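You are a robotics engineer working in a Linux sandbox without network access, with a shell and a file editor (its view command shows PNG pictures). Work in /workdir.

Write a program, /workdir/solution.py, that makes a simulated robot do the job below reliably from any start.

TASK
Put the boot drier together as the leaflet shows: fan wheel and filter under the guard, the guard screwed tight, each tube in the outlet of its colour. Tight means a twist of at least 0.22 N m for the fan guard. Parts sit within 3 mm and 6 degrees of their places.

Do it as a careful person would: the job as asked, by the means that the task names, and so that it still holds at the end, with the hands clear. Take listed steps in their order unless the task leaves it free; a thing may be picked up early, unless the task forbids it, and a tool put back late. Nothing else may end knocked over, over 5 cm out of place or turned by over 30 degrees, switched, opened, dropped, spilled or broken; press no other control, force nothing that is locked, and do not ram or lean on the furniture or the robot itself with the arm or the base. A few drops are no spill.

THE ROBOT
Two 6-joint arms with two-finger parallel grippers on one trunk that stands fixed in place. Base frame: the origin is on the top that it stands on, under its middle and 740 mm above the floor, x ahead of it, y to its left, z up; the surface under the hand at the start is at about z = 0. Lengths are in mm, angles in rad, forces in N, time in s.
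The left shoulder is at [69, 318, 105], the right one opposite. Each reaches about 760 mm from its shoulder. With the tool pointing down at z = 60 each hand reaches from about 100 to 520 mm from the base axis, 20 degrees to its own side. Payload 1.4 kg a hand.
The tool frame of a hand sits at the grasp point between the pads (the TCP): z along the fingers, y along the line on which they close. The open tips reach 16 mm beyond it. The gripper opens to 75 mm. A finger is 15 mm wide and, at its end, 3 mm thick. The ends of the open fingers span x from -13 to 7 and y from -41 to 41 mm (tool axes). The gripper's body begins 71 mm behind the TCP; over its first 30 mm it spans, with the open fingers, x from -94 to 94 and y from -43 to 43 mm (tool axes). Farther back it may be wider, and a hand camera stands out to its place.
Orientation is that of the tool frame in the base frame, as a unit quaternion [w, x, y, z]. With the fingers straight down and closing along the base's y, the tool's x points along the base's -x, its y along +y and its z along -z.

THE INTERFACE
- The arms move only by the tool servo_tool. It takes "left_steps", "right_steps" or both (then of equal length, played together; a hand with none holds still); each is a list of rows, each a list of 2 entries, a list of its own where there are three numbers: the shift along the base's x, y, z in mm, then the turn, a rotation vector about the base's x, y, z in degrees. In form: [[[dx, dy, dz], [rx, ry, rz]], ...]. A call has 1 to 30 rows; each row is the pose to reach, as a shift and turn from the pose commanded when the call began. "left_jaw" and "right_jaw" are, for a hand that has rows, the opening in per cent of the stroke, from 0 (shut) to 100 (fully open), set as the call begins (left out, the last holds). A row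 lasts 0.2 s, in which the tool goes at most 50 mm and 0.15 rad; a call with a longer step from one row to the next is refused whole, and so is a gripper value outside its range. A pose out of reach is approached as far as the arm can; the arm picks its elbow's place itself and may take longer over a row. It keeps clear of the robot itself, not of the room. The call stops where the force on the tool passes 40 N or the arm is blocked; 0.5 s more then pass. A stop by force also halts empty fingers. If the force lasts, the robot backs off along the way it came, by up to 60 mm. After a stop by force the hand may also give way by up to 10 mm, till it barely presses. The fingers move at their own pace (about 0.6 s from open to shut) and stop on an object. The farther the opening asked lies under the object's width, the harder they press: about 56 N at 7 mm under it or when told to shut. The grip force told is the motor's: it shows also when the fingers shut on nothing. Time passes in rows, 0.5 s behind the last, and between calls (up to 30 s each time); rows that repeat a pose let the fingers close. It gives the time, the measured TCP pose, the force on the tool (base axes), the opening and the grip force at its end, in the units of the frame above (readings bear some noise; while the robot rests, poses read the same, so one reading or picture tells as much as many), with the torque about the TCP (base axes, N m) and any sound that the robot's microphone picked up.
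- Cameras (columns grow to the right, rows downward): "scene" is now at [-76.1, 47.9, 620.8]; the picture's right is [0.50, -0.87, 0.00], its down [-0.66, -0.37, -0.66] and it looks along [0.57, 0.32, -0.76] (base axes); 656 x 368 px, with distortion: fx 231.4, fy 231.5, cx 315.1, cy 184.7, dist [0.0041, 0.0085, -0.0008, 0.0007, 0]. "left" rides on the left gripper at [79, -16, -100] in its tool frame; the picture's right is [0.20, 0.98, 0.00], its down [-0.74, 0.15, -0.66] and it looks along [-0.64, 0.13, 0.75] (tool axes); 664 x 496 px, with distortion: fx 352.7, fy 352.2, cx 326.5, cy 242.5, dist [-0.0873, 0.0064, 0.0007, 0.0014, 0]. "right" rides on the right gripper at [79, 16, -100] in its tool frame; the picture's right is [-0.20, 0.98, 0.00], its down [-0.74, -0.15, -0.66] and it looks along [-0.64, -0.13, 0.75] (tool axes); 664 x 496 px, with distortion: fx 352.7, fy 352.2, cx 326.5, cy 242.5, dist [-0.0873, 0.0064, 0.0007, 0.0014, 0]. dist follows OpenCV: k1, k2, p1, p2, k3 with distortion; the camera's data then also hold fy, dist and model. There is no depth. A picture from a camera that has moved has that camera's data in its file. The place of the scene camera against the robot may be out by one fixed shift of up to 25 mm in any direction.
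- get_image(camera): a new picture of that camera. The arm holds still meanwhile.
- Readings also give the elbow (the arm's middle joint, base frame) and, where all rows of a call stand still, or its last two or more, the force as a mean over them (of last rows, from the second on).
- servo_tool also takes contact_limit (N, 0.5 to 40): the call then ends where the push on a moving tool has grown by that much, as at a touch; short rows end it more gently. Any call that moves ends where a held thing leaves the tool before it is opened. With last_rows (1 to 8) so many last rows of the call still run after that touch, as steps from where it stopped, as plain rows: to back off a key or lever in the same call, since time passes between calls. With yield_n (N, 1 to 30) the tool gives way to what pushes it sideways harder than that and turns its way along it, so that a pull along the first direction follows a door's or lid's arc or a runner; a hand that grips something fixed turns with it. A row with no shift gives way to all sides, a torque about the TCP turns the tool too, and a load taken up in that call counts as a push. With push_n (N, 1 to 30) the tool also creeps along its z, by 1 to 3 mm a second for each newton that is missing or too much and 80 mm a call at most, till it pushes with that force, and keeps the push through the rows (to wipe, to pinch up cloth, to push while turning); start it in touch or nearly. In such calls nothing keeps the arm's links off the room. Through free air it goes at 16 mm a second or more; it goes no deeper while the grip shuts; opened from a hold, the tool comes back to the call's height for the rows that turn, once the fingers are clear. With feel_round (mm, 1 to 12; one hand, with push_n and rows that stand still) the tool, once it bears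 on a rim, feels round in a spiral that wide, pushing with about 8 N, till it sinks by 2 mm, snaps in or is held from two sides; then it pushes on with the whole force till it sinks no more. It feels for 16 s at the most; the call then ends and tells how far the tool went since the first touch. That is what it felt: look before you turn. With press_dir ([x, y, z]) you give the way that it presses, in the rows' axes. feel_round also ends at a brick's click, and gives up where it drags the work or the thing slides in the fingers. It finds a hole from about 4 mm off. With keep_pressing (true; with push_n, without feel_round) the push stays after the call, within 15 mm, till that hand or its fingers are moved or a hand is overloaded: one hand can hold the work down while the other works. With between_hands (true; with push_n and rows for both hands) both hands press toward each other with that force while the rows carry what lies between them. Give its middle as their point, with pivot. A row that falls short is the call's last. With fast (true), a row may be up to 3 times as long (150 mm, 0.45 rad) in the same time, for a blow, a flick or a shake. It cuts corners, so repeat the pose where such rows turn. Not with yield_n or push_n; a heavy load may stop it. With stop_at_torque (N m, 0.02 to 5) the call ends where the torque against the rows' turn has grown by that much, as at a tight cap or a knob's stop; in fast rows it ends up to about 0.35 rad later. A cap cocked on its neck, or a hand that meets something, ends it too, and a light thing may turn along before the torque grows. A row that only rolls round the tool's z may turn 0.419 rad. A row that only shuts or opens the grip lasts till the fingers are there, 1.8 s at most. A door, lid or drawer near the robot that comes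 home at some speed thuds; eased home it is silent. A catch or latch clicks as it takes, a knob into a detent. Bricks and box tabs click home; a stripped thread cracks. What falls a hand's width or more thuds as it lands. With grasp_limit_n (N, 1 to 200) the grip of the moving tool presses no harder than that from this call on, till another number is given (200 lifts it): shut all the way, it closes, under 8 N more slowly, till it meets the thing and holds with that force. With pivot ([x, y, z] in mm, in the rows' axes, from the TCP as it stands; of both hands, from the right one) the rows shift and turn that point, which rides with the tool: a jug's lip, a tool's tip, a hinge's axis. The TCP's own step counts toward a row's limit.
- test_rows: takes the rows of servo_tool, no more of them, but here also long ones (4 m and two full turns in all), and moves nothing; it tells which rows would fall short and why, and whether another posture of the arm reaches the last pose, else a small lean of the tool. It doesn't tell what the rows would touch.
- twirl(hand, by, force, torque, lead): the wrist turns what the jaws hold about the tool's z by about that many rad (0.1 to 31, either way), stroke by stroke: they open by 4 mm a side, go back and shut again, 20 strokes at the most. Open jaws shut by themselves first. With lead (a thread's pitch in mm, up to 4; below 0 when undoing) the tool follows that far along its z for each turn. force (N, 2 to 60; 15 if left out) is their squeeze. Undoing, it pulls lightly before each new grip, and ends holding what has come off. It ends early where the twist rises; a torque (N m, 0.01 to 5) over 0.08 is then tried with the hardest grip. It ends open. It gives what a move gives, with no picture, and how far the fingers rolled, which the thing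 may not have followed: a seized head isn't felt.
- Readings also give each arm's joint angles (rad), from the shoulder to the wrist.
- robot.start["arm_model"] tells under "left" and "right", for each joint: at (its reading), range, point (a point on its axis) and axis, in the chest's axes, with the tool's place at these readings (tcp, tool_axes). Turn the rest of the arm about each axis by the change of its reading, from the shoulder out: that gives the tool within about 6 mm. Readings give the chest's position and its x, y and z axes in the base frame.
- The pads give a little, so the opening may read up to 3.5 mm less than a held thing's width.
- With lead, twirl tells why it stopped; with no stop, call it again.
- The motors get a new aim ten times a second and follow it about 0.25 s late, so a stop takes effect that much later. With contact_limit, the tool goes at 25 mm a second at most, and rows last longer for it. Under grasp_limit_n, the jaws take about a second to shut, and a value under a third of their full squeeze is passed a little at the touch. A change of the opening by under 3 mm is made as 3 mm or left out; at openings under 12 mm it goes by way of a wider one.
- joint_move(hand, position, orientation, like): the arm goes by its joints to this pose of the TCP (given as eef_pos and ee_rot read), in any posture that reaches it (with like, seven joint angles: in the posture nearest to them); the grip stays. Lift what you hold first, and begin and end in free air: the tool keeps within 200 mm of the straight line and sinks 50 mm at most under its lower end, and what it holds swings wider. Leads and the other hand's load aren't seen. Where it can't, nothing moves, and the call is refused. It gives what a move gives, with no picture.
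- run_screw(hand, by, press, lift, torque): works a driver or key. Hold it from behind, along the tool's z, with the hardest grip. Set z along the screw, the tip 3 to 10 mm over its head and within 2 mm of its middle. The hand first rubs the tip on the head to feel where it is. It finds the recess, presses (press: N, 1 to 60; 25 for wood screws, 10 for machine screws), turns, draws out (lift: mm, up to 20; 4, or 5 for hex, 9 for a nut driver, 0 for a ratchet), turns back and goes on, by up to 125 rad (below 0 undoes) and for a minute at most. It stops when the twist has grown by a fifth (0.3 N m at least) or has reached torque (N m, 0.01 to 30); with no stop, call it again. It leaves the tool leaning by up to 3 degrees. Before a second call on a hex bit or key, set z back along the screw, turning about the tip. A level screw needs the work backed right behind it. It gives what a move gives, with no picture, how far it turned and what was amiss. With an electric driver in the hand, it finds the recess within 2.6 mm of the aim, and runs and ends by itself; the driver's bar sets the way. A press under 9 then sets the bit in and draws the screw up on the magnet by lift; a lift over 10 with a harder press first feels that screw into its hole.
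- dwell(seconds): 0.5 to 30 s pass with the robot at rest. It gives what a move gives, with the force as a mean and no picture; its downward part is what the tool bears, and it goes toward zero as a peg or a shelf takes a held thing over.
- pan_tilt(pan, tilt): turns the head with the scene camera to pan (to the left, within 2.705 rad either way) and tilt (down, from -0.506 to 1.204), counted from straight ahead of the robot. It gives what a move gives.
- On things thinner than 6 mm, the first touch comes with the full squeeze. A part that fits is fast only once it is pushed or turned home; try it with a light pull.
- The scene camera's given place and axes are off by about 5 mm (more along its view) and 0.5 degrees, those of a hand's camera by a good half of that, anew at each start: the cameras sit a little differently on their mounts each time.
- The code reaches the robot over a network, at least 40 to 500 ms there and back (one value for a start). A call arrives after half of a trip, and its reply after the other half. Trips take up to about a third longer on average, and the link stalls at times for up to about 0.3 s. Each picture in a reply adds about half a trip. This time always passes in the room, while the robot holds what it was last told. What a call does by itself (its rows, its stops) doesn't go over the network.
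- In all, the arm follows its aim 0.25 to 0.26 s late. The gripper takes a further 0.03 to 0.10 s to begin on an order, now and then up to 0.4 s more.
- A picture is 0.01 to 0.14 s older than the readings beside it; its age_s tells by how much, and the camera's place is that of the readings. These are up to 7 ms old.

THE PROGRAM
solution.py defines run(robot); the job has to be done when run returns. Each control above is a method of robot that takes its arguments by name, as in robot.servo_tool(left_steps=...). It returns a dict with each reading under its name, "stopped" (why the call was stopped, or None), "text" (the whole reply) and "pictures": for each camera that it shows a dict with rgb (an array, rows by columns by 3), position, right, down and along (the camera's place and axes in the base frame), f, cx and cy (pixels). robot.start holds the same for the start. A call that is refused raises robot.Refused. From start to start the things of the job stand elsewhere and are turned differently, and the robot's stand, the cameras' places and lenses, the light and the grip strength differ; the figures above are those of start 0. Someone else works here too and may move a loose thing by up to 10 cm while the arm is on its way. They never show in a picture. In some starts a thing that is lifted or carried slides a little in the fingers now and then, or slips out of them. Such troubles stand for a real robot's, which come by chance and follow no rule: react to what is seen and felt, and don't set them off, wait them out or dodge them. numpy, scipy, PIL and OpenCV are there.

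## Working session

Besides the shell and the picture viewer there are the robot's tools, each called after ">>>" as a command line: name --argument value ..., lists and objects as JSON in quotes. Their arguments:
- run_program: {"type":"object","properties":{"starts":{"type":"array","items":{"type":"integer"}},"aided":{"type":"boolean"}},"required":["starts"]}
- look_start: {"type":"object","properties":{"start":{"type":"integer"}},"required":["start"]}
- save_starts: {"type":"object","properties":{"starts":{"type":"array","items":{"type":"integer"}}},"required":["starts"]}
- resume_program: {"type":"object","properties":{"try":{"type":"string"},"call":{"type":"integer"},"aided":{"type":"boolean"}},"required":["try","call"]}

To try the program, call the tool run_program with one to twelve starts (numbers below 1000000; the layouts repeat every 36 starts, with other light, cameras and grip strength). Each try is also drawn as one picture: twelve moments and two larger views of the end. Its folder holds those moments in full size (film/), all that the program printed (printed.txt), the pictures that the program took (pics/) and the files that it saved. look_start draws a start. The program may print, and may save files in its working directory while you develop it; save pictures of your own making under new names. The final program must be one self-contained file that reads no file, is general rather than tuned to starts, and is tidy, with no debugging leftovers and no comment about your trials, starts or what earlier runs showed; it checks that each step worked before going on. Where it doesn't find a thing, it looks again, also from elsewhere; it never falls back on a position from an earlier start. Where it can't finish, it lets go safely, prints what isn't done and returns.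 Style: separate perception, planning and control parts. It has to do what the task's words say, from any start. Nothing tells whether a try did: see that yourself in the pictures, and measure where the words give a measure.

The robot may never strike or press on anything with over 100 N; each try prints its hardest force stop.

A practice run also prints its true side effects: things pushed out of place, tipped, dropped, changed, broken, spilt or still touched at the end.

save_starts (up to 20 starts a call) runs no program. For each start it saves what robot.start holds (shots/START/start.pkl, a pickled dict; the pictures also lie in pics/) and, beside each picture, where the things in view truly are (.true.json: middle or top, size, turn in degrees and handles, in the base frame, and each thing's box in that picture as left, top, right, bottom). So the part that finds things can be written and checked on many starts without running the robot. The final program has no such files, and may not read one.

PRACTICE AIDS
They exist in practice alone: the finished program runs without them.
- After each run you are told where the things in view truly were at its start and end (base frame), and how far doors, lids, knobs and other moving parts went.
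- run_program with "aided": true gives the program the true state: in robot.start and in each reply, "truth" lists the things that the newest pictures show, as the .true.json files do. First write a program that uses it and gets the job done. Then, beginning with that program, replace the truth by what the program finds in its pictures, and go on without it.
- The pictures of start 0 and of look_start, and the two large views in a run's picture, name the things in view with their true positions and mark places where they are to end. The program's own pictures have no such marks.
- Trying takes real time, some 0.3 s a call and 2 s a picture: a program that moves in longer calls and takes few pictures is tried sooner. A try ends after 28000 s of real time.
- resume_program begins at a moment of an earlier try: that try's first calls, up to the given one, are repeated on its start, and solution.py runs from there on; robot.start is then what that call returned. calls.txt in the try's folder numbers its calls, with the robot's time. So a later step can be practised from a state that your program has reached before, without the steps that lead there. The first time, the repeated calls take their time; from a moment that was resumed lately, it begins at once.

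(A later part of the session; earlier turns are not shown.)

```bash
cd /workdir && sed -n 900,1400p solution.py
```

```text
def painted_pixels(view, camera, pieces, blockers):
    """The pixels at which the solids should show their colour."""
    eye, points = camera[:3, 3], []
    for solid, frame in pieces:
        facing = (solid.skin_normals * unit(local(frame, eye) - solid.skin)).sum(1) > 0.25
        points.append(apply(frame, solid.skin[facing & solid.painted]))
    points = np.vstack(points)
    points = thinned(points[view.shows(view.project(points, camera))], 90)
    return view.project(points[unhidden(points, eye, blockers)], camera)


def thinned(rows, most):
    if len(rows) <= most:
        return rows
    return rows[np.sort(np.random.default_rng(0).choice(len(rows), most, replace=False))]


def colour_groups(thing):
    """The solids of a thing that are sought together, as lists of pieces."""
    pieces = thing.pieces()
    if thing.kind is BASE:
        return [[piece] for piece in pieces if piece[0].colour in HUES]
    return [pieces]


class Fit:
    """Fits a camera's pose and the poses of some things to one picture.

    The unknowns are six steps for the camera and six for each thing; prior is their covariance.
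    seen lists the things that show where the fit puts them, and support tells how well.
    """

    EDGE_CONTRAST = 0.035

    def __init__(self, view, things, prior, others=()):
        self.view, self.things, self.prior, self.others = view, things, prior, list(others)
        self.pull = np.zeros(len(prior))
        self.information = np.zeros_like(prior)
        self.quality = {}
        self.seen = self._run()
        self.support = sum(self.quality[thing][0] for thing in self.seen)

    @property
    def steps(self):
        return (self.prior @ self.pull).reshape(-1, 6)

    @property
    def camera(self):
        return nudged(self.view.frame, self.steps[0])

    def frame(self, thing):
        return nudged(thing.frame, self.steps[1 + self.things.index(thing)])

    def blockers(self, without=None):
        return self.others + [piece for thing in self.things if thing is not without
                              for piece in thing.pieces(self.frame(thing))]

    def _run(self):
        things = list(self.things)
        sightings = [sighting for thing in things for sighting in self._sightings(thing)]
        for _ in range(3):
            self.pull[:] = 0
            rough = [s for s in sightings if s[0] in things]
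            for softness in (40, 16, 8, 4):
                self._solve([self._sighting_rows(*s[:3], softness) for s in rough])
            for reach in (6, 5, 4, 3, 2, 2):
                self._solve([self._edge_rows(thing, reach) for thing in things])
            self.quality.update({thing: self._quality(thing) for thing in things})
            good = [thing for thing in things if self.certainty(thing) >= 1]
            if len(good) == len(things):
                return good
            things = good
        self.pull[:], self.information[:] = 0, 0
        return []

    def certainty(self, thing):
        """1 or more if the thing shows well enough; dark things lose contour on the dark deck."""
        edges, colour = self.quality[thing]
        if thing.kind.colour == "dark":
            return min(edges / 0.4, colour / 0.4)
        return edges / (0.85 - min(colour, 0.3))

    def _slopes(self, thing, points, normals):
        """How far the points move along their picture normals with each unknown."""
        camera, index = self.camera, 6 + 6 * self.things.index(thing)
        slope = self.view.slopes(points, normals, camera)
        rows = np.zeros((len(points), len(self.prior)))
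        rows[:, :6] = -np.c_[slope, np.cross(points - camera[:3, 3], slope)]
        rows[:, index:index + 6] = np.c_[slope, np.cross(points - self.frame(thing)[:3, 3], slope)]
        return rows

    def _sightings(self, thing):
        """Where the thing shows roughly, as (thing, point on it, pixel)."""
        if thing.kind is WHEEL:
            spins = [thing.frame @ pose(rot_z(angle * DEG)) for angle in range(0, 60, 10)]
            thing.frame = max(spins, key=lambda frame: self._slide(thing, thing.pieces(frame))[0])
        slides = [self._slide(thing, pieces) for pieces in colour_groups(thing)]
        return [(thing, local(thing.frame, point), pixel)
                for merit, point, pixel in slides if merit]

    def _slide(self, thing, pieces):
        """Slides an outline over the picture: (merit, its middle, pixel where that fits best)."""
        view, blockers = self.view, self.blockers(without=thing) + pieces
        outline = Outline(view, view.frame, pieces, blockers)
        inner = painted_pixels(view, view.frame, pieces, blockers)
        if outline.share < 0.3 or len(inner) < 5:
            return 0.0, None, None
        point = outline.points.mean(0)
        slopes = self._slopes(thing, np.array([point, point]), np.eye(2))
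        doubt = slopes @ self.prior @ slopes.T + np.eye(2)
        reach = np.clip(3.2 * np.sqrt(np.diag(doubt)), 3, 90)
        xs, ys = (np.arange(-r, r + 0.1, max(1.0, r / 30)) for r in reach)
        shifts = np.stack(np.meshgrid(xs, ys), -1).reshape(-1, 1, 2)
        edge = thinned(np.c_[outline.pixels, outline.normals], 120)
        colour = sample(view.likeness(pieces[0][0].colour), inner + shifts).mean(1)
        merit = (view.edginess(edge[:, :2] + shifts, edge[:, 2:]).mean(1) + colour
                 - 0.015 * (shifts @ np.linalg.inv(doubt) * shifts).sum((1, 2)))
        best = merit.argmax()
        return merit[best] * (colour[best] > 0.3), point, view.project(point) + shifts[best, 0]

    def _sighting_rows(self, thing, point, pixel, softness):
        point = apply(self.frame(thing), point)
        miss = pixel - self.view.project(point, self.camera)
        weight = 1 / (1 + (miss @ miss) / softness ** 2) / 2.0 ** 2
        return self._slopes(thing, np.array([point, point]), np.eye(2)), miss, np.full(2, weight)

    def _edge_rows(self, thing, reach):
        outline = Outline(self.view, self.camera, thing.pieces(self.frame(thing)), self.blockers())
        count = len(outline.points)
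        if count < 8:
            return np.zeros((0, len(self.prior))), np.zeros(0), np.zeros(0)
        miss, contrast = self.view.edges_near(outline.pixels, outline.normals, reach)
        worth = min(1.0, (80 if thing.kind is BASE else 30) / count) / 0.6 ** 2
        weight = worth * ramp(contrast - self.EDGE_CONTRAST, 0.04) / (1 + (3 * miss / reach) ** 2)
        return self._slopes(thing, outline.points, outline.normals), miss, weight

    def _solve(self, blocks):
        self.information[:] = 0
        drive = np.zeros(len(self.prior))
        for rows, miss, weight in blocks:
            self.information += rows.T @ (rows * weight[:, None])
            drive += rows.T @ (weight * miss)
        self.pull = np.linalg.solve(self.information @ self.prior + np.eye(len(drive)),
                                    drive + self.information @ self.steps.ravel())

    def _quality(self, thing):
        """The shares of the thing's contour and of its colour that the picture shows."""
        view, camera, blockers = self.view, self.camera, self.blockers()
        pieces = thing.pieces(self.frame(thing))
        outline = Outline(view, camera, pieces, blockers)
        if len(outline.points) < 12:
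            return np.zeros(2)
        miss, contrast = view.edges_near(outline.pixels, outline.normals, 2.5)
        edges = np.mean((abs(miss) < 1.2) & (contrast > self.EDGE_CONTRAST))
        colours = []
        for solid, frame in pieces if thing.kind is BASE else pieces[:1]:
            inner = painted_pixels(view, camera, [(solid, frame)], blockers) if solid.colour else []
            if len(inner) >= 3:
                colours.append(sample(view.likeness(solid.colour), inner[None]).mean())
        return np.array([edges, np.mean(colours or [0])])


class LoadFit(Fit):
    """Fits a thing that is known to be in the fingers, where deep shade may hide its colour."""

    def certainty(self, thing):
        return max(super().certainty(thing), self.quality[thing][0] / 0.55)


class Belief:
    """One covariance over the errors of the arms, of the scene camera and of the things."""

    def __init__(self):
        self.slots, self.covariance = {}, np.zeros((0, 0))

    def enter(self, item, prior, source=None, slopes=None):
        """Starts an item afresh; with slopes, it also shares the errors of source."""
        if item not in self.slots:
            self.slots[item] = len(self.covariance) + np.arange(len(prior))
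            self.covariance = np.pad(self.covariance, (0, len(prior)))
        slot, mapping = self.slots[item], np.eye(len(self.covariance))
        mapping[slot] = 0
        if source is not None:
            mapping[np.ix_(slot, self.slots[source])] = slopes
        self.covariance = mapping @ self.covariance @ mapping.T
        self.covariance[np.ix_(slot, slot)] += prior

    def loosen(self, things, spreads):
        """Allows for the things having moved, as one body, about the first one."""
        slopes = np.zeros((len(self.covariance), 6))
        for thing in things:
            slopes[self.slots[thing]] = carried_along(thing.foot - things[0].foot) * spreads
        self.covariance += slopes @ slopes.T

    def update(self, view, arm, q, things, others, wary):
        """Corrects everything by a hand camera's picture; returns the things seen in it.

        If wary, a picture that is far from what was expected is left out, and None returned.
        """
        self._forget_leftover(arm, q)
        view.frame = arm.camera(q)
        mapping = np.zeros((6 + 6 * len(things), len(self.covariance)))
        mapping[:6, self.slots[arm]] = arm.slopes(q, arm.mount)
        for k, thing in enumerate(things):
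            mapping[6 + 6 * k:12 + 6 * k, self.slots[thing]] = np.eye(6)
        fit = Fit(view, things, mapping @ self.covariance @ mapping.T, others)
        if any(edges < 0.7 for edges, _ in fit.quality.values()):
            wider, slot = self.covariance.copy(), self.slots[arm][arm.LEFTOVER]
            wider[slot, slot] += (4 * arm.SPREAD[arm.LEFTOVER]) ** 2
            freer = Fit(view, things, mapping @ wider @ mapping.T, others)
            better = freer.support > fit.support + 0.2
            if wary and (better or not fit.seen):
                return None
            if better:
                fit, self.covariance = freer, wider
        shared = self.covariance @ mapping.T
        gain = np.linalg.solve(fit.information @ fit.prior + np.eye(len(mapping)), fit.information)
        self.covariance -= shared @ (gain + gain.T) / 2 @ shared.T
        steps = shared @ fit.pull
        for item, slot in self.slots.items():
            item.nudge(steps[slot])
        view.frame = arm.camera(q)
        return fit.seen

    def _forget_leftover(self, arm, q):
        kept = np.exp(-length(q - arm.last_posture) / 1.0 - 0.03)
        slot, arm.last_posture = self.slots[arm][arm.LEFTOVER], q
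        arm.errors[arm.LEFTOVER] *= kept
        self.covariance[slot] *= kept
        self.covariance[:, slot] *= kept
        self.covariance[slot, slot] += (1 - kept ** 2) * arm.SPREAD[arm.LEFTOVER] ** 2


def independent(spreads):
    """The covariance of errors that have nothing in common."""
    return np.diag(np.square(spreads))


def carried_along(lever):
    """How a point at this lever follows the small steps of the body that it is on."""
    slopes = np.eye(6)
    slopes[:3, 3:] = np.cross(np.eye(3), lever).T
    return slopes


def find_camera_mount(views, told_mount, width):
    """Where a hand camera truly sits on its gripper, from the fingertips in its pictures."""
    pieces = finger_pieces(FINGERTIPS, pose(), width)

    def contour(mount):
        outline = Outline(views[0], mount, pieces, [])
        keep = outline.points[:, 2] > -14
        return outline.points[keep], outline.pixels[keep], outline.normals[keep]

    points, _, normals = contour(told_mount)
    shifts = np.array(list(itertools.product(np.arange(-8, 8.1, 0.6), repeat=3)))
    pixels = views[0].project(points - shifts[:, None], told_mount)
    merit = sum(view.edginess(pixels, normals).mean(1) for view in views)
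    mount = shifted(told_mount, shifts[merit.argmax()])
    for reach in (4, 3, 3, 2, 2):
        points, pixels, normals = contour(mount)
        slopes = np.tile(-views[0].slopes(points, normals, mount), (len(views), 1))
        miss, contrast = np.hstack([view.edges_near(pixels, normals, reach) for view in views])
        weight = (contrast > 0.1) / (1 + (4 * miss / reach) ** 2)
        information = slopes.T @ (slopes * weight[:, None]) + 0.05 * np.eye(3)
        mount = shifted(mount, np.linalg.solve(information, slopes.T @ (weight * miss)))
    return mount


# ======================================================================================
# Perception: what is known about the room
# ======================================================================================


class HeadError:
    """How far the scene camera is off its told pose."""

    def __init__(self):
        self.step = np.zeros(6)

    @staticmethod
    def prior():
        return independent(np.repeat([14.0, 0.7 * DEG], 3))

    def nudge(self, step):
        self.step += step


class Load:
    """A thing in the hand; in_tool is its pose in the tool's frame."""

    def __init__(self, thing, in_tool, width):
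        self.thing, self.in_tool, self.as_taken, self.width = thing, in_tool, in_tool, width
        self.measured = True

    @property
    def foot(self):
        return self.in_tool[:3, 3]

    def tool_for(self, foot, axis, rotation):
        """The tool pose nearest to a rotation that gives the load this foot and axis."""
        rot = turn_between(rotation @ self.in_tool[:3, 2], axis) @ rotation
        return pose(rot, foot - rot @ self.foot)


class World:
    """The things and the arms, as the pictures so far have shown them."""

    WANTED = (BASE, LEAFLET, TUBE_BOARD, NOZZLE_HOLDER, WHEEL, FILTER, POT, POT, GUARD)
    ON_CARRIER = np.array([0.7, 0.7, 0.3, 1.2 * DEG, 1.2 * DEG, 0])
    LOOSE = np.array([3, 3, 0.5, 1.5 * DEG, 1.5 * DEG, 6 * DEG])
    ASKEW = np.array([8, 8, 8, 15 * DEG, 15 * DEG, 15 * DEG])
    SIGHT = 430.0

    def __init__(self, arms, postures):
        self.arms, self.postures = arms, postures
        self.things, self.load = [], None
        self.seen_closely, self.missed, self.lost = set(), set(), set()
        self.head, self.belief = HeadError(), Belief()
        for item in (self.head, *arms.values()):
            self.belief.enter(item, item.prior())

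    def all_of(self, kind):
        return [thing for thing in self.things if thing.kind is kind]

    @property
    def base(self):
        return self.all_of(BASE)[0]

    def unfound(self):
        return [kind for k, kind in enumerate(self.WANTED)
                if len(self.all_of(kind)) <= self.WANTED[:k].count(kind)]

    def family(self, thing):
        """The thing and all that it carries."""
        return [thing] + [member for other in self.things if other.carrier is thing
                          for member in self.family(other)]

    def pieces(self, ignoring=()):
        return [piece for thing in self.things if thing not in ignoring for piece in thing.pieces()]

    def doubt(self, thing):
        """The margin to keep from a thing for not knowing its place well."""
        if thing in self.seen_closely:
            return 0.0
        return 10.0 if self.seen_closely else 25.0

    def arm_pieces(self, hand, width=75.0):
        arm, q = self.arms[hand], self.postures[hand]
        return link_pieces(hand, q) + hand_pieces(arm.tool(q), width, arm.mount)

    def scene_view(self, picture):
        view = View(picture)
        view.frame = nudged(view.told, self.head.step)
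        for solid, frame in self.arm_pieces("left") + self.arm_pieces("right"):
            view.cover(apply(frame, solid.corners), 3)
        for solid in MOUNTINGS:
            view.cover(solid.corners, 6)
        view.balance(view.project(TABLE_POINTS))
        return view

    def hand_view(self, picture, hand, width):
        view, arm = View(picture, shaded=True), self.arms[hand]
        q = self.postures[hand] = solve_joints(hand, view.told @ inverse(arm.told_mount))
        view.frame = arm.camera(q)
        for solid, frame in gripper_pieces(arm.tool(q), width):
            view.cover(apply(frame, solid.corners), 4)
        view.balance(view.project(TABLE_POINTS))
        return view

    def survey(self, view):
        """Enters what a scene picture shows of the things that have not been found yet."""
        view.cover_things(self.things)
        for kind in self.unfound():
            rests, near, within = turned(pose()), np.zeros(2), 900
            if kind is not BASE:
                if not self.things:
                    return
                near, within = self.base.foot, 550
            if kind is LEAFLET:
                rests = turned(pose(self.base.frame[:3, :3]), range(-24, 25, 8))
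            elif kind.grips:
                rests = [pose()]
            finds = Pattern(kind, RACKED.get(kind, ())).search(view, rests, near, within)
            if finds and finds[0][0] > 0.42:
                thing = Thing(kind, finds[0][1])
                self._enter_from_scene(thing, view)
                for item, at in RACKED.get(kind, ()):
                    self.enter_on(Thing(item, thing.frame @ pose(at=at), thing), self.ON_CARRIER)
                view.cover_things(self.family(thing))

    def _enter_from_scene(self, thing, view):
        camera, pixel = view.frame, view.project(thing.middle)
        slopes = np.diag([0, 0, 0, 0, 0, 1.0])
        for k, step in enumerate(1e-3 * np.eye(6)):
            slopes[:3, k] = (view.on_level(pixel, thing.middle[2], nudged(camera, step))
                             - view.on_level(pixel, thing.middle[2]))[0] / 1e-3
        self.things.append(thing)
        own = 8.0 if thing.kind is LEAFLET else 5.0
        self.belief.enter(thing, independent([own, own, 0.1, 0, 0, 3 * DEG]), self.head, slopes)

    def resurvey(self, view, carrier):
        """Follows the base or a rack, with all that is on it, to where a scene picture shows it."""
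        family = self.family(carrier)
        pattern = Pattern(carrier.kind,
                          [(part.kind, local(carrier.frame, part.foot)) for part in family[1:]])
        rests = turned(pose(carrier.frame[:3, :3]), range(-40, 41, 10))
        for merit, frame in pattern.search(view, rests, carrier.foot, 160)[:1]:
            if merit > pattern.merit(view, carrier.frame[None])[0] + 0.2:
                move = frame @ inverse(carrier.frame)
                for thing in family:
                    thing.frame = move @ thing.frame
        self.jolt(carrier, 8.0)

    def enter_on(self, thing, spreads):
        """Enters a thing that sits on its carrier and so shares the errors of that."""
        if thing not in self.things:
            self.things.append(thing)
        self.belief.enter(thing, independent(spreads), thing.carrier,
                          carried_along(thing.foot - thing.carrier.foot))

    def enter_loose(self, thing):
        self.lost.discard(thing)
        self.things.append(thing)
        self.belief.enter(thing, independent(self.LOOSE))

    def jolt(self, thing, shift):
        """Allows for the thing having slid on the table, with its carrier and its cargo."""
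        self.belief.loosen(self.family(thing.root), np.array([shift, shift, 0, 0, 0, shift / 150]))

    def observe(self, view, hand, wary=False):
        """Corrects the arm and the things by a hand camera's picture, as Belief.update does."""
        arm, q = self.arms[hand], self.postures[hand]
        others = self.load.thing.pieces(arm.tool(q) @ self.load.in_tool) if self.load else []
        blockers = others + self.pieces()
        expected = []
        for thing in self.things:
            if (thing.kind.tracked and length(thing.middle - view.frame[:3, 3]) < self.SIGHT
                    and Outline(view, view.frame, thing.pieces(), blockers).share
                    > (0.08 if thing.kind is BASE else 0.3)):
                expected.append(thing)
            else:
                others += thing.pieces()
        for wheel in self.all_of(WHEEL):
            if wheel in expected:
                self.belief.loosen([wheel], np.r_[0, 0, 0, 5 * DEG * abs(wheel.axis)])
        seen = self.belief.update(view, arm, q, expected, others, wary)
        if seen is not None:
            self.missed = set(expected) - set(seen)
            self.seen_closely.update(seen, (thing.carrier for thing in seen if thing.carrier))
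        return seen

    def measure_load(self, view, hand):
        """Finds how the load sits in the fingers; False if the picture does not show it there."""
        load, tool = self.load, self.arms[hand].tool(self.postures[hand])
        thing, best = load.thing, 0.0
        for slack in (1, 4, 10):
            thing.frame = tool @ load.as_taken
            spreads = np.array([0.4 * slack, 0.5, 0.4 * slack, 1 * DEG, 2 * DEG * slack, 1 * DEG])
            slopes = (carried_along(thing.foot - apply(tool, 8 * UP))
                      @ np.kron(np.eye(2), tool[:3, :3]) * spreads)
            slopes = np.c_[slopes, np.kron(np.diag([1.5, 5 * DEG]), thing.axis[:, None])]
            fit = LoadFit(view, [thing], np.pad(slopes @ slopes.T, (6, 0)))
            if fit.support > best + 0.05:
                best, load.in_tool = fit.support, inverse(tool) @ fit.frame(thing)
                if slack > 1:
                    load.as_taken = load.in_tool
            if best > 0.9:
                break
        return best > 0

    def take_out(self, part):
        if part in self.things:
            self.things.remove(part)
        part.carrier = None

    def forget(self, part):
        """Gives up a part's place; the arm still keeps away from there till it is found."""
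        self.take_out(part)
        self.seen_closely.discard(part)
        self.lost.add(part)

    def _supports(self):
        return [thing for thing in self.things if thing.kind is BASE or thing.kind in RACKED]

    def level_under(self, point):
        """The height of the table, deck or rack under a point."""
        slabs = [thing.pieces()[0] for thing in self._supports()]
        return max((slab.corners[:, 2].max() for slab, frame in slabs
                    if slab.distance(local(frame, (*point[:2], 5))) < 0), default=0.0)

    def _without_decoys(self, view, kind):
        """A copy of the view with all covered that is known and may pass for a part of the kind."""
        view = copy.copy(view)
        view.covered = view.covered.copy()
        view.cover_things(thing for thing in self.things if thing not in self._supports())
        for solid, frame in self.base.pieces():
            if solid.colour == kind.colour:
                view.cover(apply(frame, solid.corners), 2)
        return view
```

```bash
cd /workdir && sed -n 1400,1930p solution.py
```

```text
        return view

    def sightings(self, view, kind, spot, reach):
        """The parts of a kind that a picture may show within reach of a spot, likeliest first."""
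        view = self._without_decoys(view, kind)
        pattern, finds = Pattern(kind), []
        areas = [(self.level_under(thing.foot), thing.foot, thing.kind.radius)
                 for thing in self._supports()] + [(0.0, spot, reach)]
        places = [*itertools.product(kind.rests, areas), *itertools.product(kind.props, areas[:1])]
        for rest, (floor, near, within) in places:
            rests = turned(shifted(rest, floor * UP), range(0, 360, 10 if lying(rest) else 360))
            for merit, frame in pattern.search(view, rests, near, within):
                guess = Thing(kind, frame)
                away = length((guess.middle - spot)[:2])
                if merit > 0.3 and away < reach and self.level_under(guess.middle) == floor:
                    self.perch(guess, unit(view.frame[:3, 3] - guess.middle))
                    outline = Outline(view, view.frame, guess.pieces(), guess.pieces())
                    if outline.share > 0.3:
                        merit += view.edginess(outline.pixels[None], outline.normals).mean()
                    finds.append((merit - away / 1500 - lean(frame) / 50, guess))
        return [guess for _, guess in sorted(finds, key=lambda find: -find[0])]

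    def seek(self, view, part, spot):
        """Enters a forgotten part again if a hand camera's picture shows it near a spot."""
        others, fits = self.pieces(), []
        for guess in [part] + self.sightings(view, part.kind, spot, 150)[:7]:
            for spreads, handicap in ((self.LOOSE, 0.0), (self.ASKEW, 0.12)):
                trial = Thing(part.kind, guess.frame)
                fit = Fit(view, [trial], np.pad(independent(spreads), (6, 0)), others)
                (edges, colour), trial.frame = fit.quality[trial], fit.frame(trial)
                if edges - handicap > 0.55 and colour > 0.4 and self._depth_in_drier(trial) < 3:
                    fits.append((edges - handicap + colour / 2 - lean(trial.frame) / 30, trial))
        best = max(fits, key=lambda entry: entry[0])[1] if fits else None
        if best is None or length((best.middle - spot)[:2]) > 50:
            return False
        part.frame = best.frame
        self.enter_loose(part)
        return True

    def perch(self, part, way):
        """Shifts a guessed part along a way till it lies on the drier instead of in it."""
        while self._depth_in_drier(part) > 1.5:
            part.frame = shifted(part.frame, 3 * way)

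    def _depth_in_drier(self, part):
        return overlap(part.pieces(), [piece for thing in self.family(self.base)
                                       for piece in thing.pieces()])


def overlap(pieces, others):
    """How deep two sets of solids reach into each other."""
    depth = 0.0
    for pair in itertools.product(pieces, others):
        for (solid, frame), (other, other_frame) in (pair, pair[::-1]):
            between = inverse(frame) @ other_frame
            if length(apply(between, other.middle) - solid.middle) < solid.extent + other.extent:
                depth = max(depth, -solid.distance(apply(between, other.skin)).min())
    return depth


def squared_up(in_tool):
    """A round thing's pose in the tool's frame once the pads have shut on it."""
    axis, foot = in_tool[:3, 2], in_tool[:3, 3]
    return pose(turn_between(axis, unit(axis * [1, 0, 1])) @ in_tool[:3, :3], foot * [1, 0, 1])


TABLE_POINTS = np.array(list(itertools.product(range(0, 620, 12), range(-520, 520, 12), [0.0])))


# ======================================================================================
# Planning
# ======================================================================================


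class Seat:
    """Where a part belongs on its host.

    free, mouth and home are heights of the part's foot: clear of the host, where it can get
    stuck on a rim, and once it is in. cant is the lean with which it finds the mouth best
    (below 0 for a part that goes over the rim), and play how far the host gives way sideways.
    """

    def __init__(self, kind, host, at, free, mouth, home, cant, play=0.0):
        self.kind, self.host, self.at = kind, host, at
        self.part, self.misses, self.wound = None, 0, 0.0
        self.free, self.mouth, self.home, self.cant, self.play = free, mouth, home, cant, play

    def frame(self, height):
        return self.host.frame @ pose(at=(*self.at, height))

    def offset(self, point):
        """Where a point is from the foot's home."""
        return local(self.frame(self.home), point)

    def holds(self, part):
        """Whether the part is in the seat; a guard may still be up on its thread."""
        offset, slack = self.offset(part.foot), 4.5 if part.kind is GUARD else 2.5
        return length(offset[:2]) < 2.5 and offset[2] < slack and lean(part.frame) < 4.5 * DEG


class Grasp:
    """How a part is taken; in_part is the tool's pose in the part's frame."""

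    def __init__(self, part, in_part, width, cost):
        self.part, self.in_part, self.width, self.cost = part, in_part, width, cost

    @property
    def tool(self):
        return self.part.frame @ self.in_part


class Entry:
    """How a load goes into its seat.

    It lands canted and short of the middle, with its low edge in the mouth, and is drawn along
    way, so that the rim centres it. Then it is set upright.
    """

    HOVER = 9.0

    def __init__(self, seat, load, rotation, way, cant):
        self.seat, self.load, self.rotation, self.way, self.cant = seat, load, rotation, way, cant
        self.lead = -4.5 if cant else 0.0

    def tool(self, along, height, canted):
        frame = self.seat.frame(height)
        axis = unit(frame[:3, 2] + np.tan(self.cant * canted) * self.way)
        return self.load.tool_for(frame[:3, 3] + along * self.way, axis, self.rotation)

    def above(self, gap):
        return self.tool(self.lead, self.seat.free + gap, 1)

    def sweep(self):
        """The rows from above the seat into its mouth, as (tool pose, force)."""
        free, mouth, play, side = self.seat.free, self.seat.mouth, self.seat.play, bool(self.cant)
        return self._rows((self.lead, free + 4, 1, 0, 0), [
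            (3 + int(free - mouth) // 3, (self.lead, mouth, 1, 0, 2.0)),
            (7, (play, mouth, 1, side, 2.0)),
            (4, (play, mouth, 1, 3 * side, 2.0)),
            (5, (play, mouth - 2, 0, 2 * side, 2.5)),
            (3, (0, mouth - 3, 0, 0, 3))])

    def press(self, height, force):
        """The rows that press the load home from a height and ease off again."""
        home = self.seat.home
        return self._rows((0, height, 0, 0, 3), [
            (1 + int(abs(height - home)) // 3, (0, home, 0, 0, 3)), (3, (0, home, 0, 0, force)),
            (2, (0, home, 0, 0, force)), (3, (0, home, 0, 0, 1))])

    def _rows(self, start, legs):
        """A state holds along, height, canted, and the force along the way and downward."""
        states = [start]
        for count, state in legs:
            states += list(np.linspace(states[-1], state, count + 1)[1:])
        return [(self.tool(along, height, canted), ahead * self.way - down * UP)
                for along, height, canted, ahead, down in states[1:]]


def hold_at(height, tilt, depth):
    """The tool's pose in a part's frame that takes it at a height, depth beyond the TCP."""
    return pose(tool_rotation(0, tilt * DEG), UP * height) @ pose(at=-depth * UP)


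def opening_for(width):
    return min(width + 18.0, 75.0)


def backed_off(tool, by):
    return shifted(tool, by * unit(UP - 2 * tool[:3, 2]))


def free_lift(part):
    """How far a part has to rise to come free."""
    return 24.0 if part.carrier else 15.0


class Planner:
    """Postures, routes and grasps for one arm that keep clear of all that is known.

    spots are places on the table to put things down; troubles are postures that led to a mishap.
    """

    JOINT_MARGIN, LEAST_ELBOW, EASY_ELBOW = 0.05, 0.45, 0.9
    BULK_MARGIN, ROUTE_CLEARANCE = 3.0, 14.0

    def __init__(self, world, hand):
        self.world, self.hand, self.arm = world, hand, world.arms[hand]
        self.spots, self.troubles = [], []

    def allowed(self, q):
        return q is not None and q[2] > self.LEAST_ELBOW and self._room(q).min() > self.JOINT_MARGIN

    @staticmethod
    def _room(q):
        return np.minimum(q - JOINT_LOW, JOINT_HIGH - q)

    def posture(self, tool):
        """The joint readings for a true tool pose, or None if the arm cannot take it."""
        q = self.arm.joints(tool)
        return q if self.allowed(q) else None

    def posture_near(self, tool):
        """Like posture, but with the hand leant about its TCP as far as the arm needs that."""
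        across = compass(bearing(self.hand, tool[:3, 3]) - np.pi / 2)
        for degrees in sorted(range(-21, 70, 3), key=abs):
            q = self.posture(nudged(tool, np.r_[0, 0, 0, degrees * DEG * across]))
            if q is not None:
                return q
        return None

    def strain(self, q):
        """How awkward a posture is."""
        if not self.allowed(q):
            return np.inf
        return (0.3 * abs(q[5]) + 0.3 * abs(q[4]) + 3 * np.maximum(0.25 - self._room(q), 0).sum()
                + 20 * max(self.EASY_ELBOW - q[2], 0) ** 2 + 3 * max(-0.4 - q[1], 0)
                + sum(max(1 - 3 * length(q - bad), 0) for bad in self.troubles))

    def clearance(self, q, width, load=None, ignoring=()):
        """The least distance of the arm and its load from the room, up to 30 mm."""
        tool = self.arm.tool(q)
        pieces = hand_pieces(tool, width, self.arm.mount) + link_pieces(self.hand, q)[1:]
        clouds = [apply(frame, solid.cloud) for solid, frame in pieces]
        margins = [0.0 if solid in FINGERTIPS else self.BULK_MARGIN for solid, _ in pieces]
        if load:
            clouds.append(apply(tool @ load.in_tool, load.thing.kind.skin[::3]))
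            margins.append(0.0)
        points, margins = np.vstack(clouds), np.repeat(margins, [len(cloud) for cloud in clouds])
        least = min(30.0, (points[:, 2] - margins).min(), 4 * self._own_clearance(q, width))
        solids, frames, doubts = zip(*self._obstacles(ignoring))
        middles = np.array([apply(frame, solid.middle) for solid, frame in zip(solids, frames)])
        gaps = cdist(middles, points) - np.array([[s.extent + d] for s, d in zip(solids, doubts)])
        for k in np.flatnonzero(gaps.min(1) < least + self.BULK_MARGIN):
            near = gaps[k] < 30 + self.BULK_MARGIN
            distances = solids[k].distance(local(frames[k], points[near]))
            least = min(least, (distances - margins[near]).min() - doubts[k])
        return least

    def _own_clearance(self, q, width):
        """How far the hand is from where the robot would halt it in front of the arm's own foot."""
        pieces = hand_pieces(forward(self.hand, q), width, self.arm.told_mount)
        clouds = [apply(frame, solid.cloud) for solid, frame in pieces]
        margins = np.repeat([2.0 if solid is CAMERA_BODY else 12.0 for solid, _ in pieces],
                            [len(cloud) for cloud in clouds])
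        own = link_pieces(self.hand, q)[:2] + [(PLATES[self.hand], pose())]
        return min((solid.distance(local(frame, np.vstack(clouds))) - margins).min()
                   for solid, frame in own)

    def _obstacles(self, ignoring):
        world, other = self.world, HANDS[1 - HANDS.index(self.hand)]
        for thing in [*world.things, *world.lost]:
            if thing not in ignoring:
                yield from ((solid, frame, world.doubt(thing)) for solid, frame in thing.pieces())
        yield from ((solid, frame, 20.0) for solid, frame in world.arm_pieces(other))
        yield from ((solid, pose(), 5.0) for solid in MOUNTINGS)

    def route(self, start, goal, width):
        """Postures that lead from start to goal, rising as far as needed, or None."""
        ends = [(forward(self.hand, q)[:3, 3], self.clearance(q, width, self.world.load))
                for q in (start, goal)]
        top = max(end[2] for end, _ in ends)
        routes = [[start, goal]] + [
            [start, *(self._raised(q, top + rise, inward) for q in (start, goal)), goal]
            for inward in (0, 70, 150) for rise in (0, 25, 50, 80, 120, 170, 230)]
        for wanted in (self.ROUTE_CLEARANCE, 5.0):
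            for route in routes:
                if all(self._passable(a, b, width, ends, wanted) for a, b in zip(route, route[1:])):
                    return route
        return None

    def _raised(self, q, height, inward):
        tool = forward(self.hand, q)
        for pull in range(inward, inward + 200, 10):
            shift = UP * (height - tool[2, 3]) - pull * compass(q[0])
            raised = solve_joints(self.hand, shifted(tool, shift))
            if raised is not None and raised[2] > min(q[2] - 0.02, self.EASY_ELBOW):
                raised[1] = max(raised[1], min(q[1], -0.4))
                return raised.clip(JOINT_LOW + self.JOINT_MARGIN, JOINT_HIGH - self.JOINT_MARGIN)
        return q

    def _passable(self, a, b, width, ends, wanted):
        """Whether a leg keeps the wanted clearance, or near the route's ends what those have."""
        for share in spread(travel(self.hand, a, b), 12.0):
            q = a + share * (b - a)
            tcp = forward(self.hand, q)[:3, 3]
            needed = min(wanted, *(have - 1.5 + 0.12 * length(tcp - end) for end, have in ends))
            if self.clearance(q, width, self.world.load) < needed:
                return False
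        return True

    def viewpoint(self, point, distance, swing, tilt, clearance):
        """A posture near the wished one from which the hand camera sees a point."""
        eye = self.arm.mount[:3, 3]
        options = itertools.product((0, 30, 60, 100, 150), range(-100, 101, 20),
                                    range(-20, 51, 10), (0, 28), (0, -45, 45))
        for farther, more_swing, more_tilt, lower, aside in sorted(
                options, key=lambda option: np.abs(option) @ (0.5, 1, 1, 1.5, 1.2)):
            sight = unit(np.array([14.0 + lower, aside, 18]) - eye)
            rot = tool_rotation(bearing(self.hand, point) + swing + more_swing * DEG,
                                tilt + more_tilt * DEG)
            q = self.posture(pose(rot, point - rot @ (eye + sight * (distance + farther))))
            if (q is not None and q[1] > -0.45
                    and self.clearance(q, 75.0, self.world.load) >= clearance):
                return q
        return None

    def grasp(self, part, seat):
        """The easiest way to take the part to the seat, or None."""
        kind, home, best = part.kind, seat.frame(seat.home), None
        holds = [(0.3 * rank + abs(tilt - 20) / 60, width, hold_at(height, tilt, depth))
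                 for rank, (height, width, depth) in enumerate(kind.grips)
                 for tilt in range(kind.tilts[0], kind.tilts[1] + 1, 5)]
        for cost, width, hold in sorted(holds, key=lambda entry: entry[0]):
            limit = (best.cost if best else 50) - cost
            pick_cost, pick = self.easiest_spin(
                part.frame, hold, free_lift(part), opening_for(width), limit, [part])
            if pick is not None:
                place_cost, place = self.easiest_spin(
                    home, hold, seat.free + 12 - seat.home, width + 5, limit - pick_cost, [part])
                if place is not None:
                    total = cost + pick_cost + place_cost
                    best = Grasp(part, inverse(part.frame) @ pick, width, total)
        return best

    def regrasp(self, part, seat):
        """For a part that lies badly: a grasp, and a better frame on the table to bring it to."""
        width, grasps = 2 * part.kind.radius, []
        for tilt, depth in itertools.product(range(-180, 180, 10), (6, 10.5)):
            cost, tool = self.easiest_spin(part.frame, hold_at(part.kind.waist, tilt, depth),
                                           free_lift(part), opening_for(width), 50, [part])
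            if tool is not None:
                grasps.append(Grasp(part, inverse(part.frame) @ tool, width, cost + depth / 5))
        grasps.sort(key=lambda grasp: grasp.cost)
        for frame in self.resting_places(part) if grasps else ():
            if lean(frame) < lean(part.frame) - 0.5 or self.grasp(Thing(part.kind, frame), seat):
                for grasp in grasps:
                    if self.set_down(Load(part, inverse(grasp.in_part), width), frame) is not None:
                        return grasp, frame
        return None, None

    def entry(self, seat, load):
        """The easiest way to put the load into the seat, or None."""
        _, tool = self.easiest_spin(seat.frame(seat.home), inverse(load.in_tool),
                                    seat.free + 4 - seat.home, load.width + 5, 50, least=-3.0)
        if tool is None:
            return None
        ahead = unit(np.cross(tool[:3, 1], UP))
        best, limit = None, np.inf
        ways = zip(np.roll((0, 180, 90, 270), -seat.misses), (0, 0.15, 0.5, 0.5))
        for share, (turn, cost) in itertools.product((1, 0.5, 0), ways):
            entry = Entry(seat, load, tool[:3, :3], rot_z(turn * DEG) @ ahead, seat.cant * share)
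            ends = entry.above(entry.HOVER), entry.tool(seat.play + 3, seat.mouth - 3, 1)
            postures = [self.arm.joints(end) for end in ends]
            cost += 1.5 * (1 - share) + max(map(self.strain, postures))
            if cost < limit:
                cost += 0.4 * max(6 - self.clearance(postures[1], load.width), 0)
                if cost < limit:
                    best, limit = entry, cost
        return best

    def resting_places(self, part):
        """The frames in which the part can be left free on the table, the most upright first.

        A flat part may also be left leaning, since it then falls upright.
        """
        kind, others = part.kind, self.world.pieces([part])
        rests = kind.rests + (kind.props if kind.height < kind.radius else [])

        def room(spot):
            return min(solid.distance(local(frame, spot + 5 * UP)) for solid, frame in others)

        free = sorted((spot for spot in self.spots if room(spot) > kind.extent + 12), key=room)
        for rest, spot in itertools.product(sorted(rests, key=lean), free[::-1]):
            for frame in turned(rest, range(0, 360, 30 if lying(rest) else 360)):
                yield shifted(frame, level(spot - Thing(kind, frame).middle))

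    def set_down(self, load, frame):
        """The tool pose that sets the load down at a frame, or None."""
        return self.easiest_spin(frame, inverse(load.in_tool), 20, load.width + 10, 50,
                                 [load.thing], -3.0 if self.world.load else 0.0)[1]

    def turning_range(self, frame, hold):
        """How far a hold can be spun about a frame's z axis, back and ahead, with open fingers."""
        for least in (3.0, -1.0):
            ends = []
            for step in (-8 * DEG, 8 * DEG):
                angle = 0.0
                while abs(angle) < 2.2:
                    q = self.posture(frame @ pose(rot_z(angle + step)) @ hold)
                    if q is None or self._room(q)[5] < 0.12 or self.clearance(q, 75.0) < least:
                        break
                    angle += step
                ends.append(angle)
            if ends[1] - ends[0] > 0.5:
                return ends
        return [-0.25, 0.25]

    def easiest_spin(self, frame, hold, rise, width, limit, ignoring=(), least=-0.5):
        """The cheapest tool pose that holds a round part at frame and can rise: (cost, pose)."""
        options = []
        for spin in range(0, 360, 10):
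            tool = frame @ pose(rot_z(spin * DEG)) @ hold
            nearer = shifted(tool, -25 * compass(bearing(self.hand, tool[:3, 3])))
            rough = solve_joints(self.hand, nearer)
            if (rough is not None and self._room(rough).min() > -0.1
                    and 0.3 * abs(rough[5]) < limit + 0.05):
                low, high = (self.arm.joints(shifted(tool, UP * up)) for up in (0, rise))
                options.append((max(self.strain(low), self.strain(high)), tool, low))
        best = None
        for cost, tool, q in sorted(options, key=lambda option: option[0]):
            if cost >= limit:
                break
            clearance = self.clearance(q, width, ignoring=ignoring)
            cost += 0.15 * max(8 - clearance, 0)
            if clearance > least and cost < limit and self._blinded(tool, ignoring):
                cost += 1
            if clearance > least and cost < limit:
                limit, best = cost, tool
        return limit, best

    def _blinded(self, tool, ignoring):
        """Whether a thing stands between the hand camera and the fingertips."""
        pieces = self.world.pieces(ignoring)
        return not unhidden(tool[None, :3, 3], (tool @ self.arm.mount)[:3, 3], pieces)[0]


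def travel(hand, a, b):
    """About how far the hand's farthest-swinging point goes between two postures.

    A nearly straight elbow counts for more, since its haste would read as a force on the tool.
    """
    tools = [forward(hand, a + share * (b - a)) for share in np.linspace(0, 1, 4)]
    steps = [difference(*pair) for pair in zip(tools, tools[1:])]
    return max(sum(max(length(step[:3]), 250 * length(step[3:])) for step in steps),
               200 * abs(b[2] - a[2]) / min(a[2], b[2], 1) ** 3)


# ======================================================================================
# Control
# ======================================================================================


class Mishap(Exception):
    """A step did not go as planned."""


def read_tool(reply, hand):
    w, x, y, z = reply[hand + "_ee_rot"]
    return pose(Rotation.from_quat([x, y, z, w]).as_matrix(), reply[hand + "_eef_pos"])


class Hand:
    """Moves one arm. read is the pose that it reports, aim the one that it was last sent to."""

    ROW_TRAVEL, MOST_ROWS = 32.0, 30
    STIFFNESS = np.array([80e3, 80e3, 80e3, 20e3, 15e3, 10e3])  # N mm / rad

    def __init__(self, robot, arm):
        self.robot, self.arm, self.name = robot, arm, arm.hand
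        self._take(robot.start)
        self.aim = self.read

    def _take(self, reply):
        self.reply, self.read = reply, read_tool(reply, self.name)
        self.q = solve_joints(self.name, self.read)
        self.width = reply[self.name + "_width"]
        self.twist = reply[self.name + "_torque"][2]

    @property
    def tool(self):
        """Where the tool truly is."""
        return self.arm.tool(self.q)

    @property
    def empty(self):
        """Whether the fingers have shut on nothing."""
        return self.width < 5

    def aim_for(self, tool, force=(0, 0, 0), point=(0, 0, 0)):
        """The aim at which the soft joints hold a true tool pose and press at a point of it."""
        q = self.arm.joints(tool)
        if q is None:
            raise Mishap("a pose is out of reach")
        frames = np.array(link_frames(self.name, q)[:6])
        levers = np.cross(frames[range(6), :3, JOINT_AXES], apply(tool, point) - frames[:, :3, 3])
        pressing = q + levers @ force / self.STIFFNESS
        return forward(self.name, pressing.clip(JOINT_LOW + 0.01, JOINT_HIGH - 0.01))

    def servo(self, aims, width=None, **options):
        """Sends the arm through some poses, one a row."""
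        steps = [difference(aim, self.aim) for aim in aims]
        options[self.name + "_steps"] = [[step[:3].tolist(), (step[3:] / DEG).tolist()]
                                         for step in steps]
        if width is not None:
            options[self.name + "_jaw"] = float(np.clip(width / 0.75, 0, 100))
        try:
            self._take(self.robot.servo_tool(**options))
        except self.robot.Refused as refusal:
            raise Mishap(f"a move was refused: {refusal}") from None
        stopped = self.reply["stopped"]
        self.aim = self.read if stopped or "out of reach" in self.reply["text"] else aims[-1]
        if stopped:
            raise Mishap(stopped)

    def follow(self, route, width=None):
        """Goes through some postures in free air, easing in and out of each."""
        postures = []
        for a, b in zip(route, route[1:]):
            count = int(travel(self.name, a, b) / self.ROW_TRAVEL) + 3
            pace = np.minimum(np.minimum(np.arange(count), np.arange(count)[::-1]) * 0.4 + 0.3, 1)
            postures += [a + share * (b - a) for share in pace.cumsum() / pace.sum()]
        for chunk in np.array_split(postures, (len(postures) - 1) // self.MOST_ROWS + 1):
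            self.servo([forward(self.name, q) for q in chunk], width)
        self.aim = nudged(self.aim, 0.3 * difference(self.read, self.aim))

    def steer(self, aim, pace, rest=0, **options):
        """Moves the aim along a straight line, by pace mm a row, and rests for some rows."""
        ends = [solve_joints(self.name, tool) for tool in (self.aim, aim)]
        if any(q is None for q in ends):
            raise Mishap("a pose is out of reach")
        count = min(int(travel(self.name, *ends) / pace) + 1, self.MOST_ROWS - rest)
        step = difference(aim, self.aim) / count
        aims = [nudged(self.aim, step * (k + 1)) for k in range(count)]
        self.servo(aims + [aim] * rest, **options)

    def slide(self, tool, pace=15.0, **options):
        """Goes straight to a true tool pose."""
        self.steer(self.aim_for(tool), pace, **options)

    def settle(self, tool, within, point=(0, 0, 0)):
        """Goes to a true tool pose, till a point of the tool is within limits along its axes."""
```

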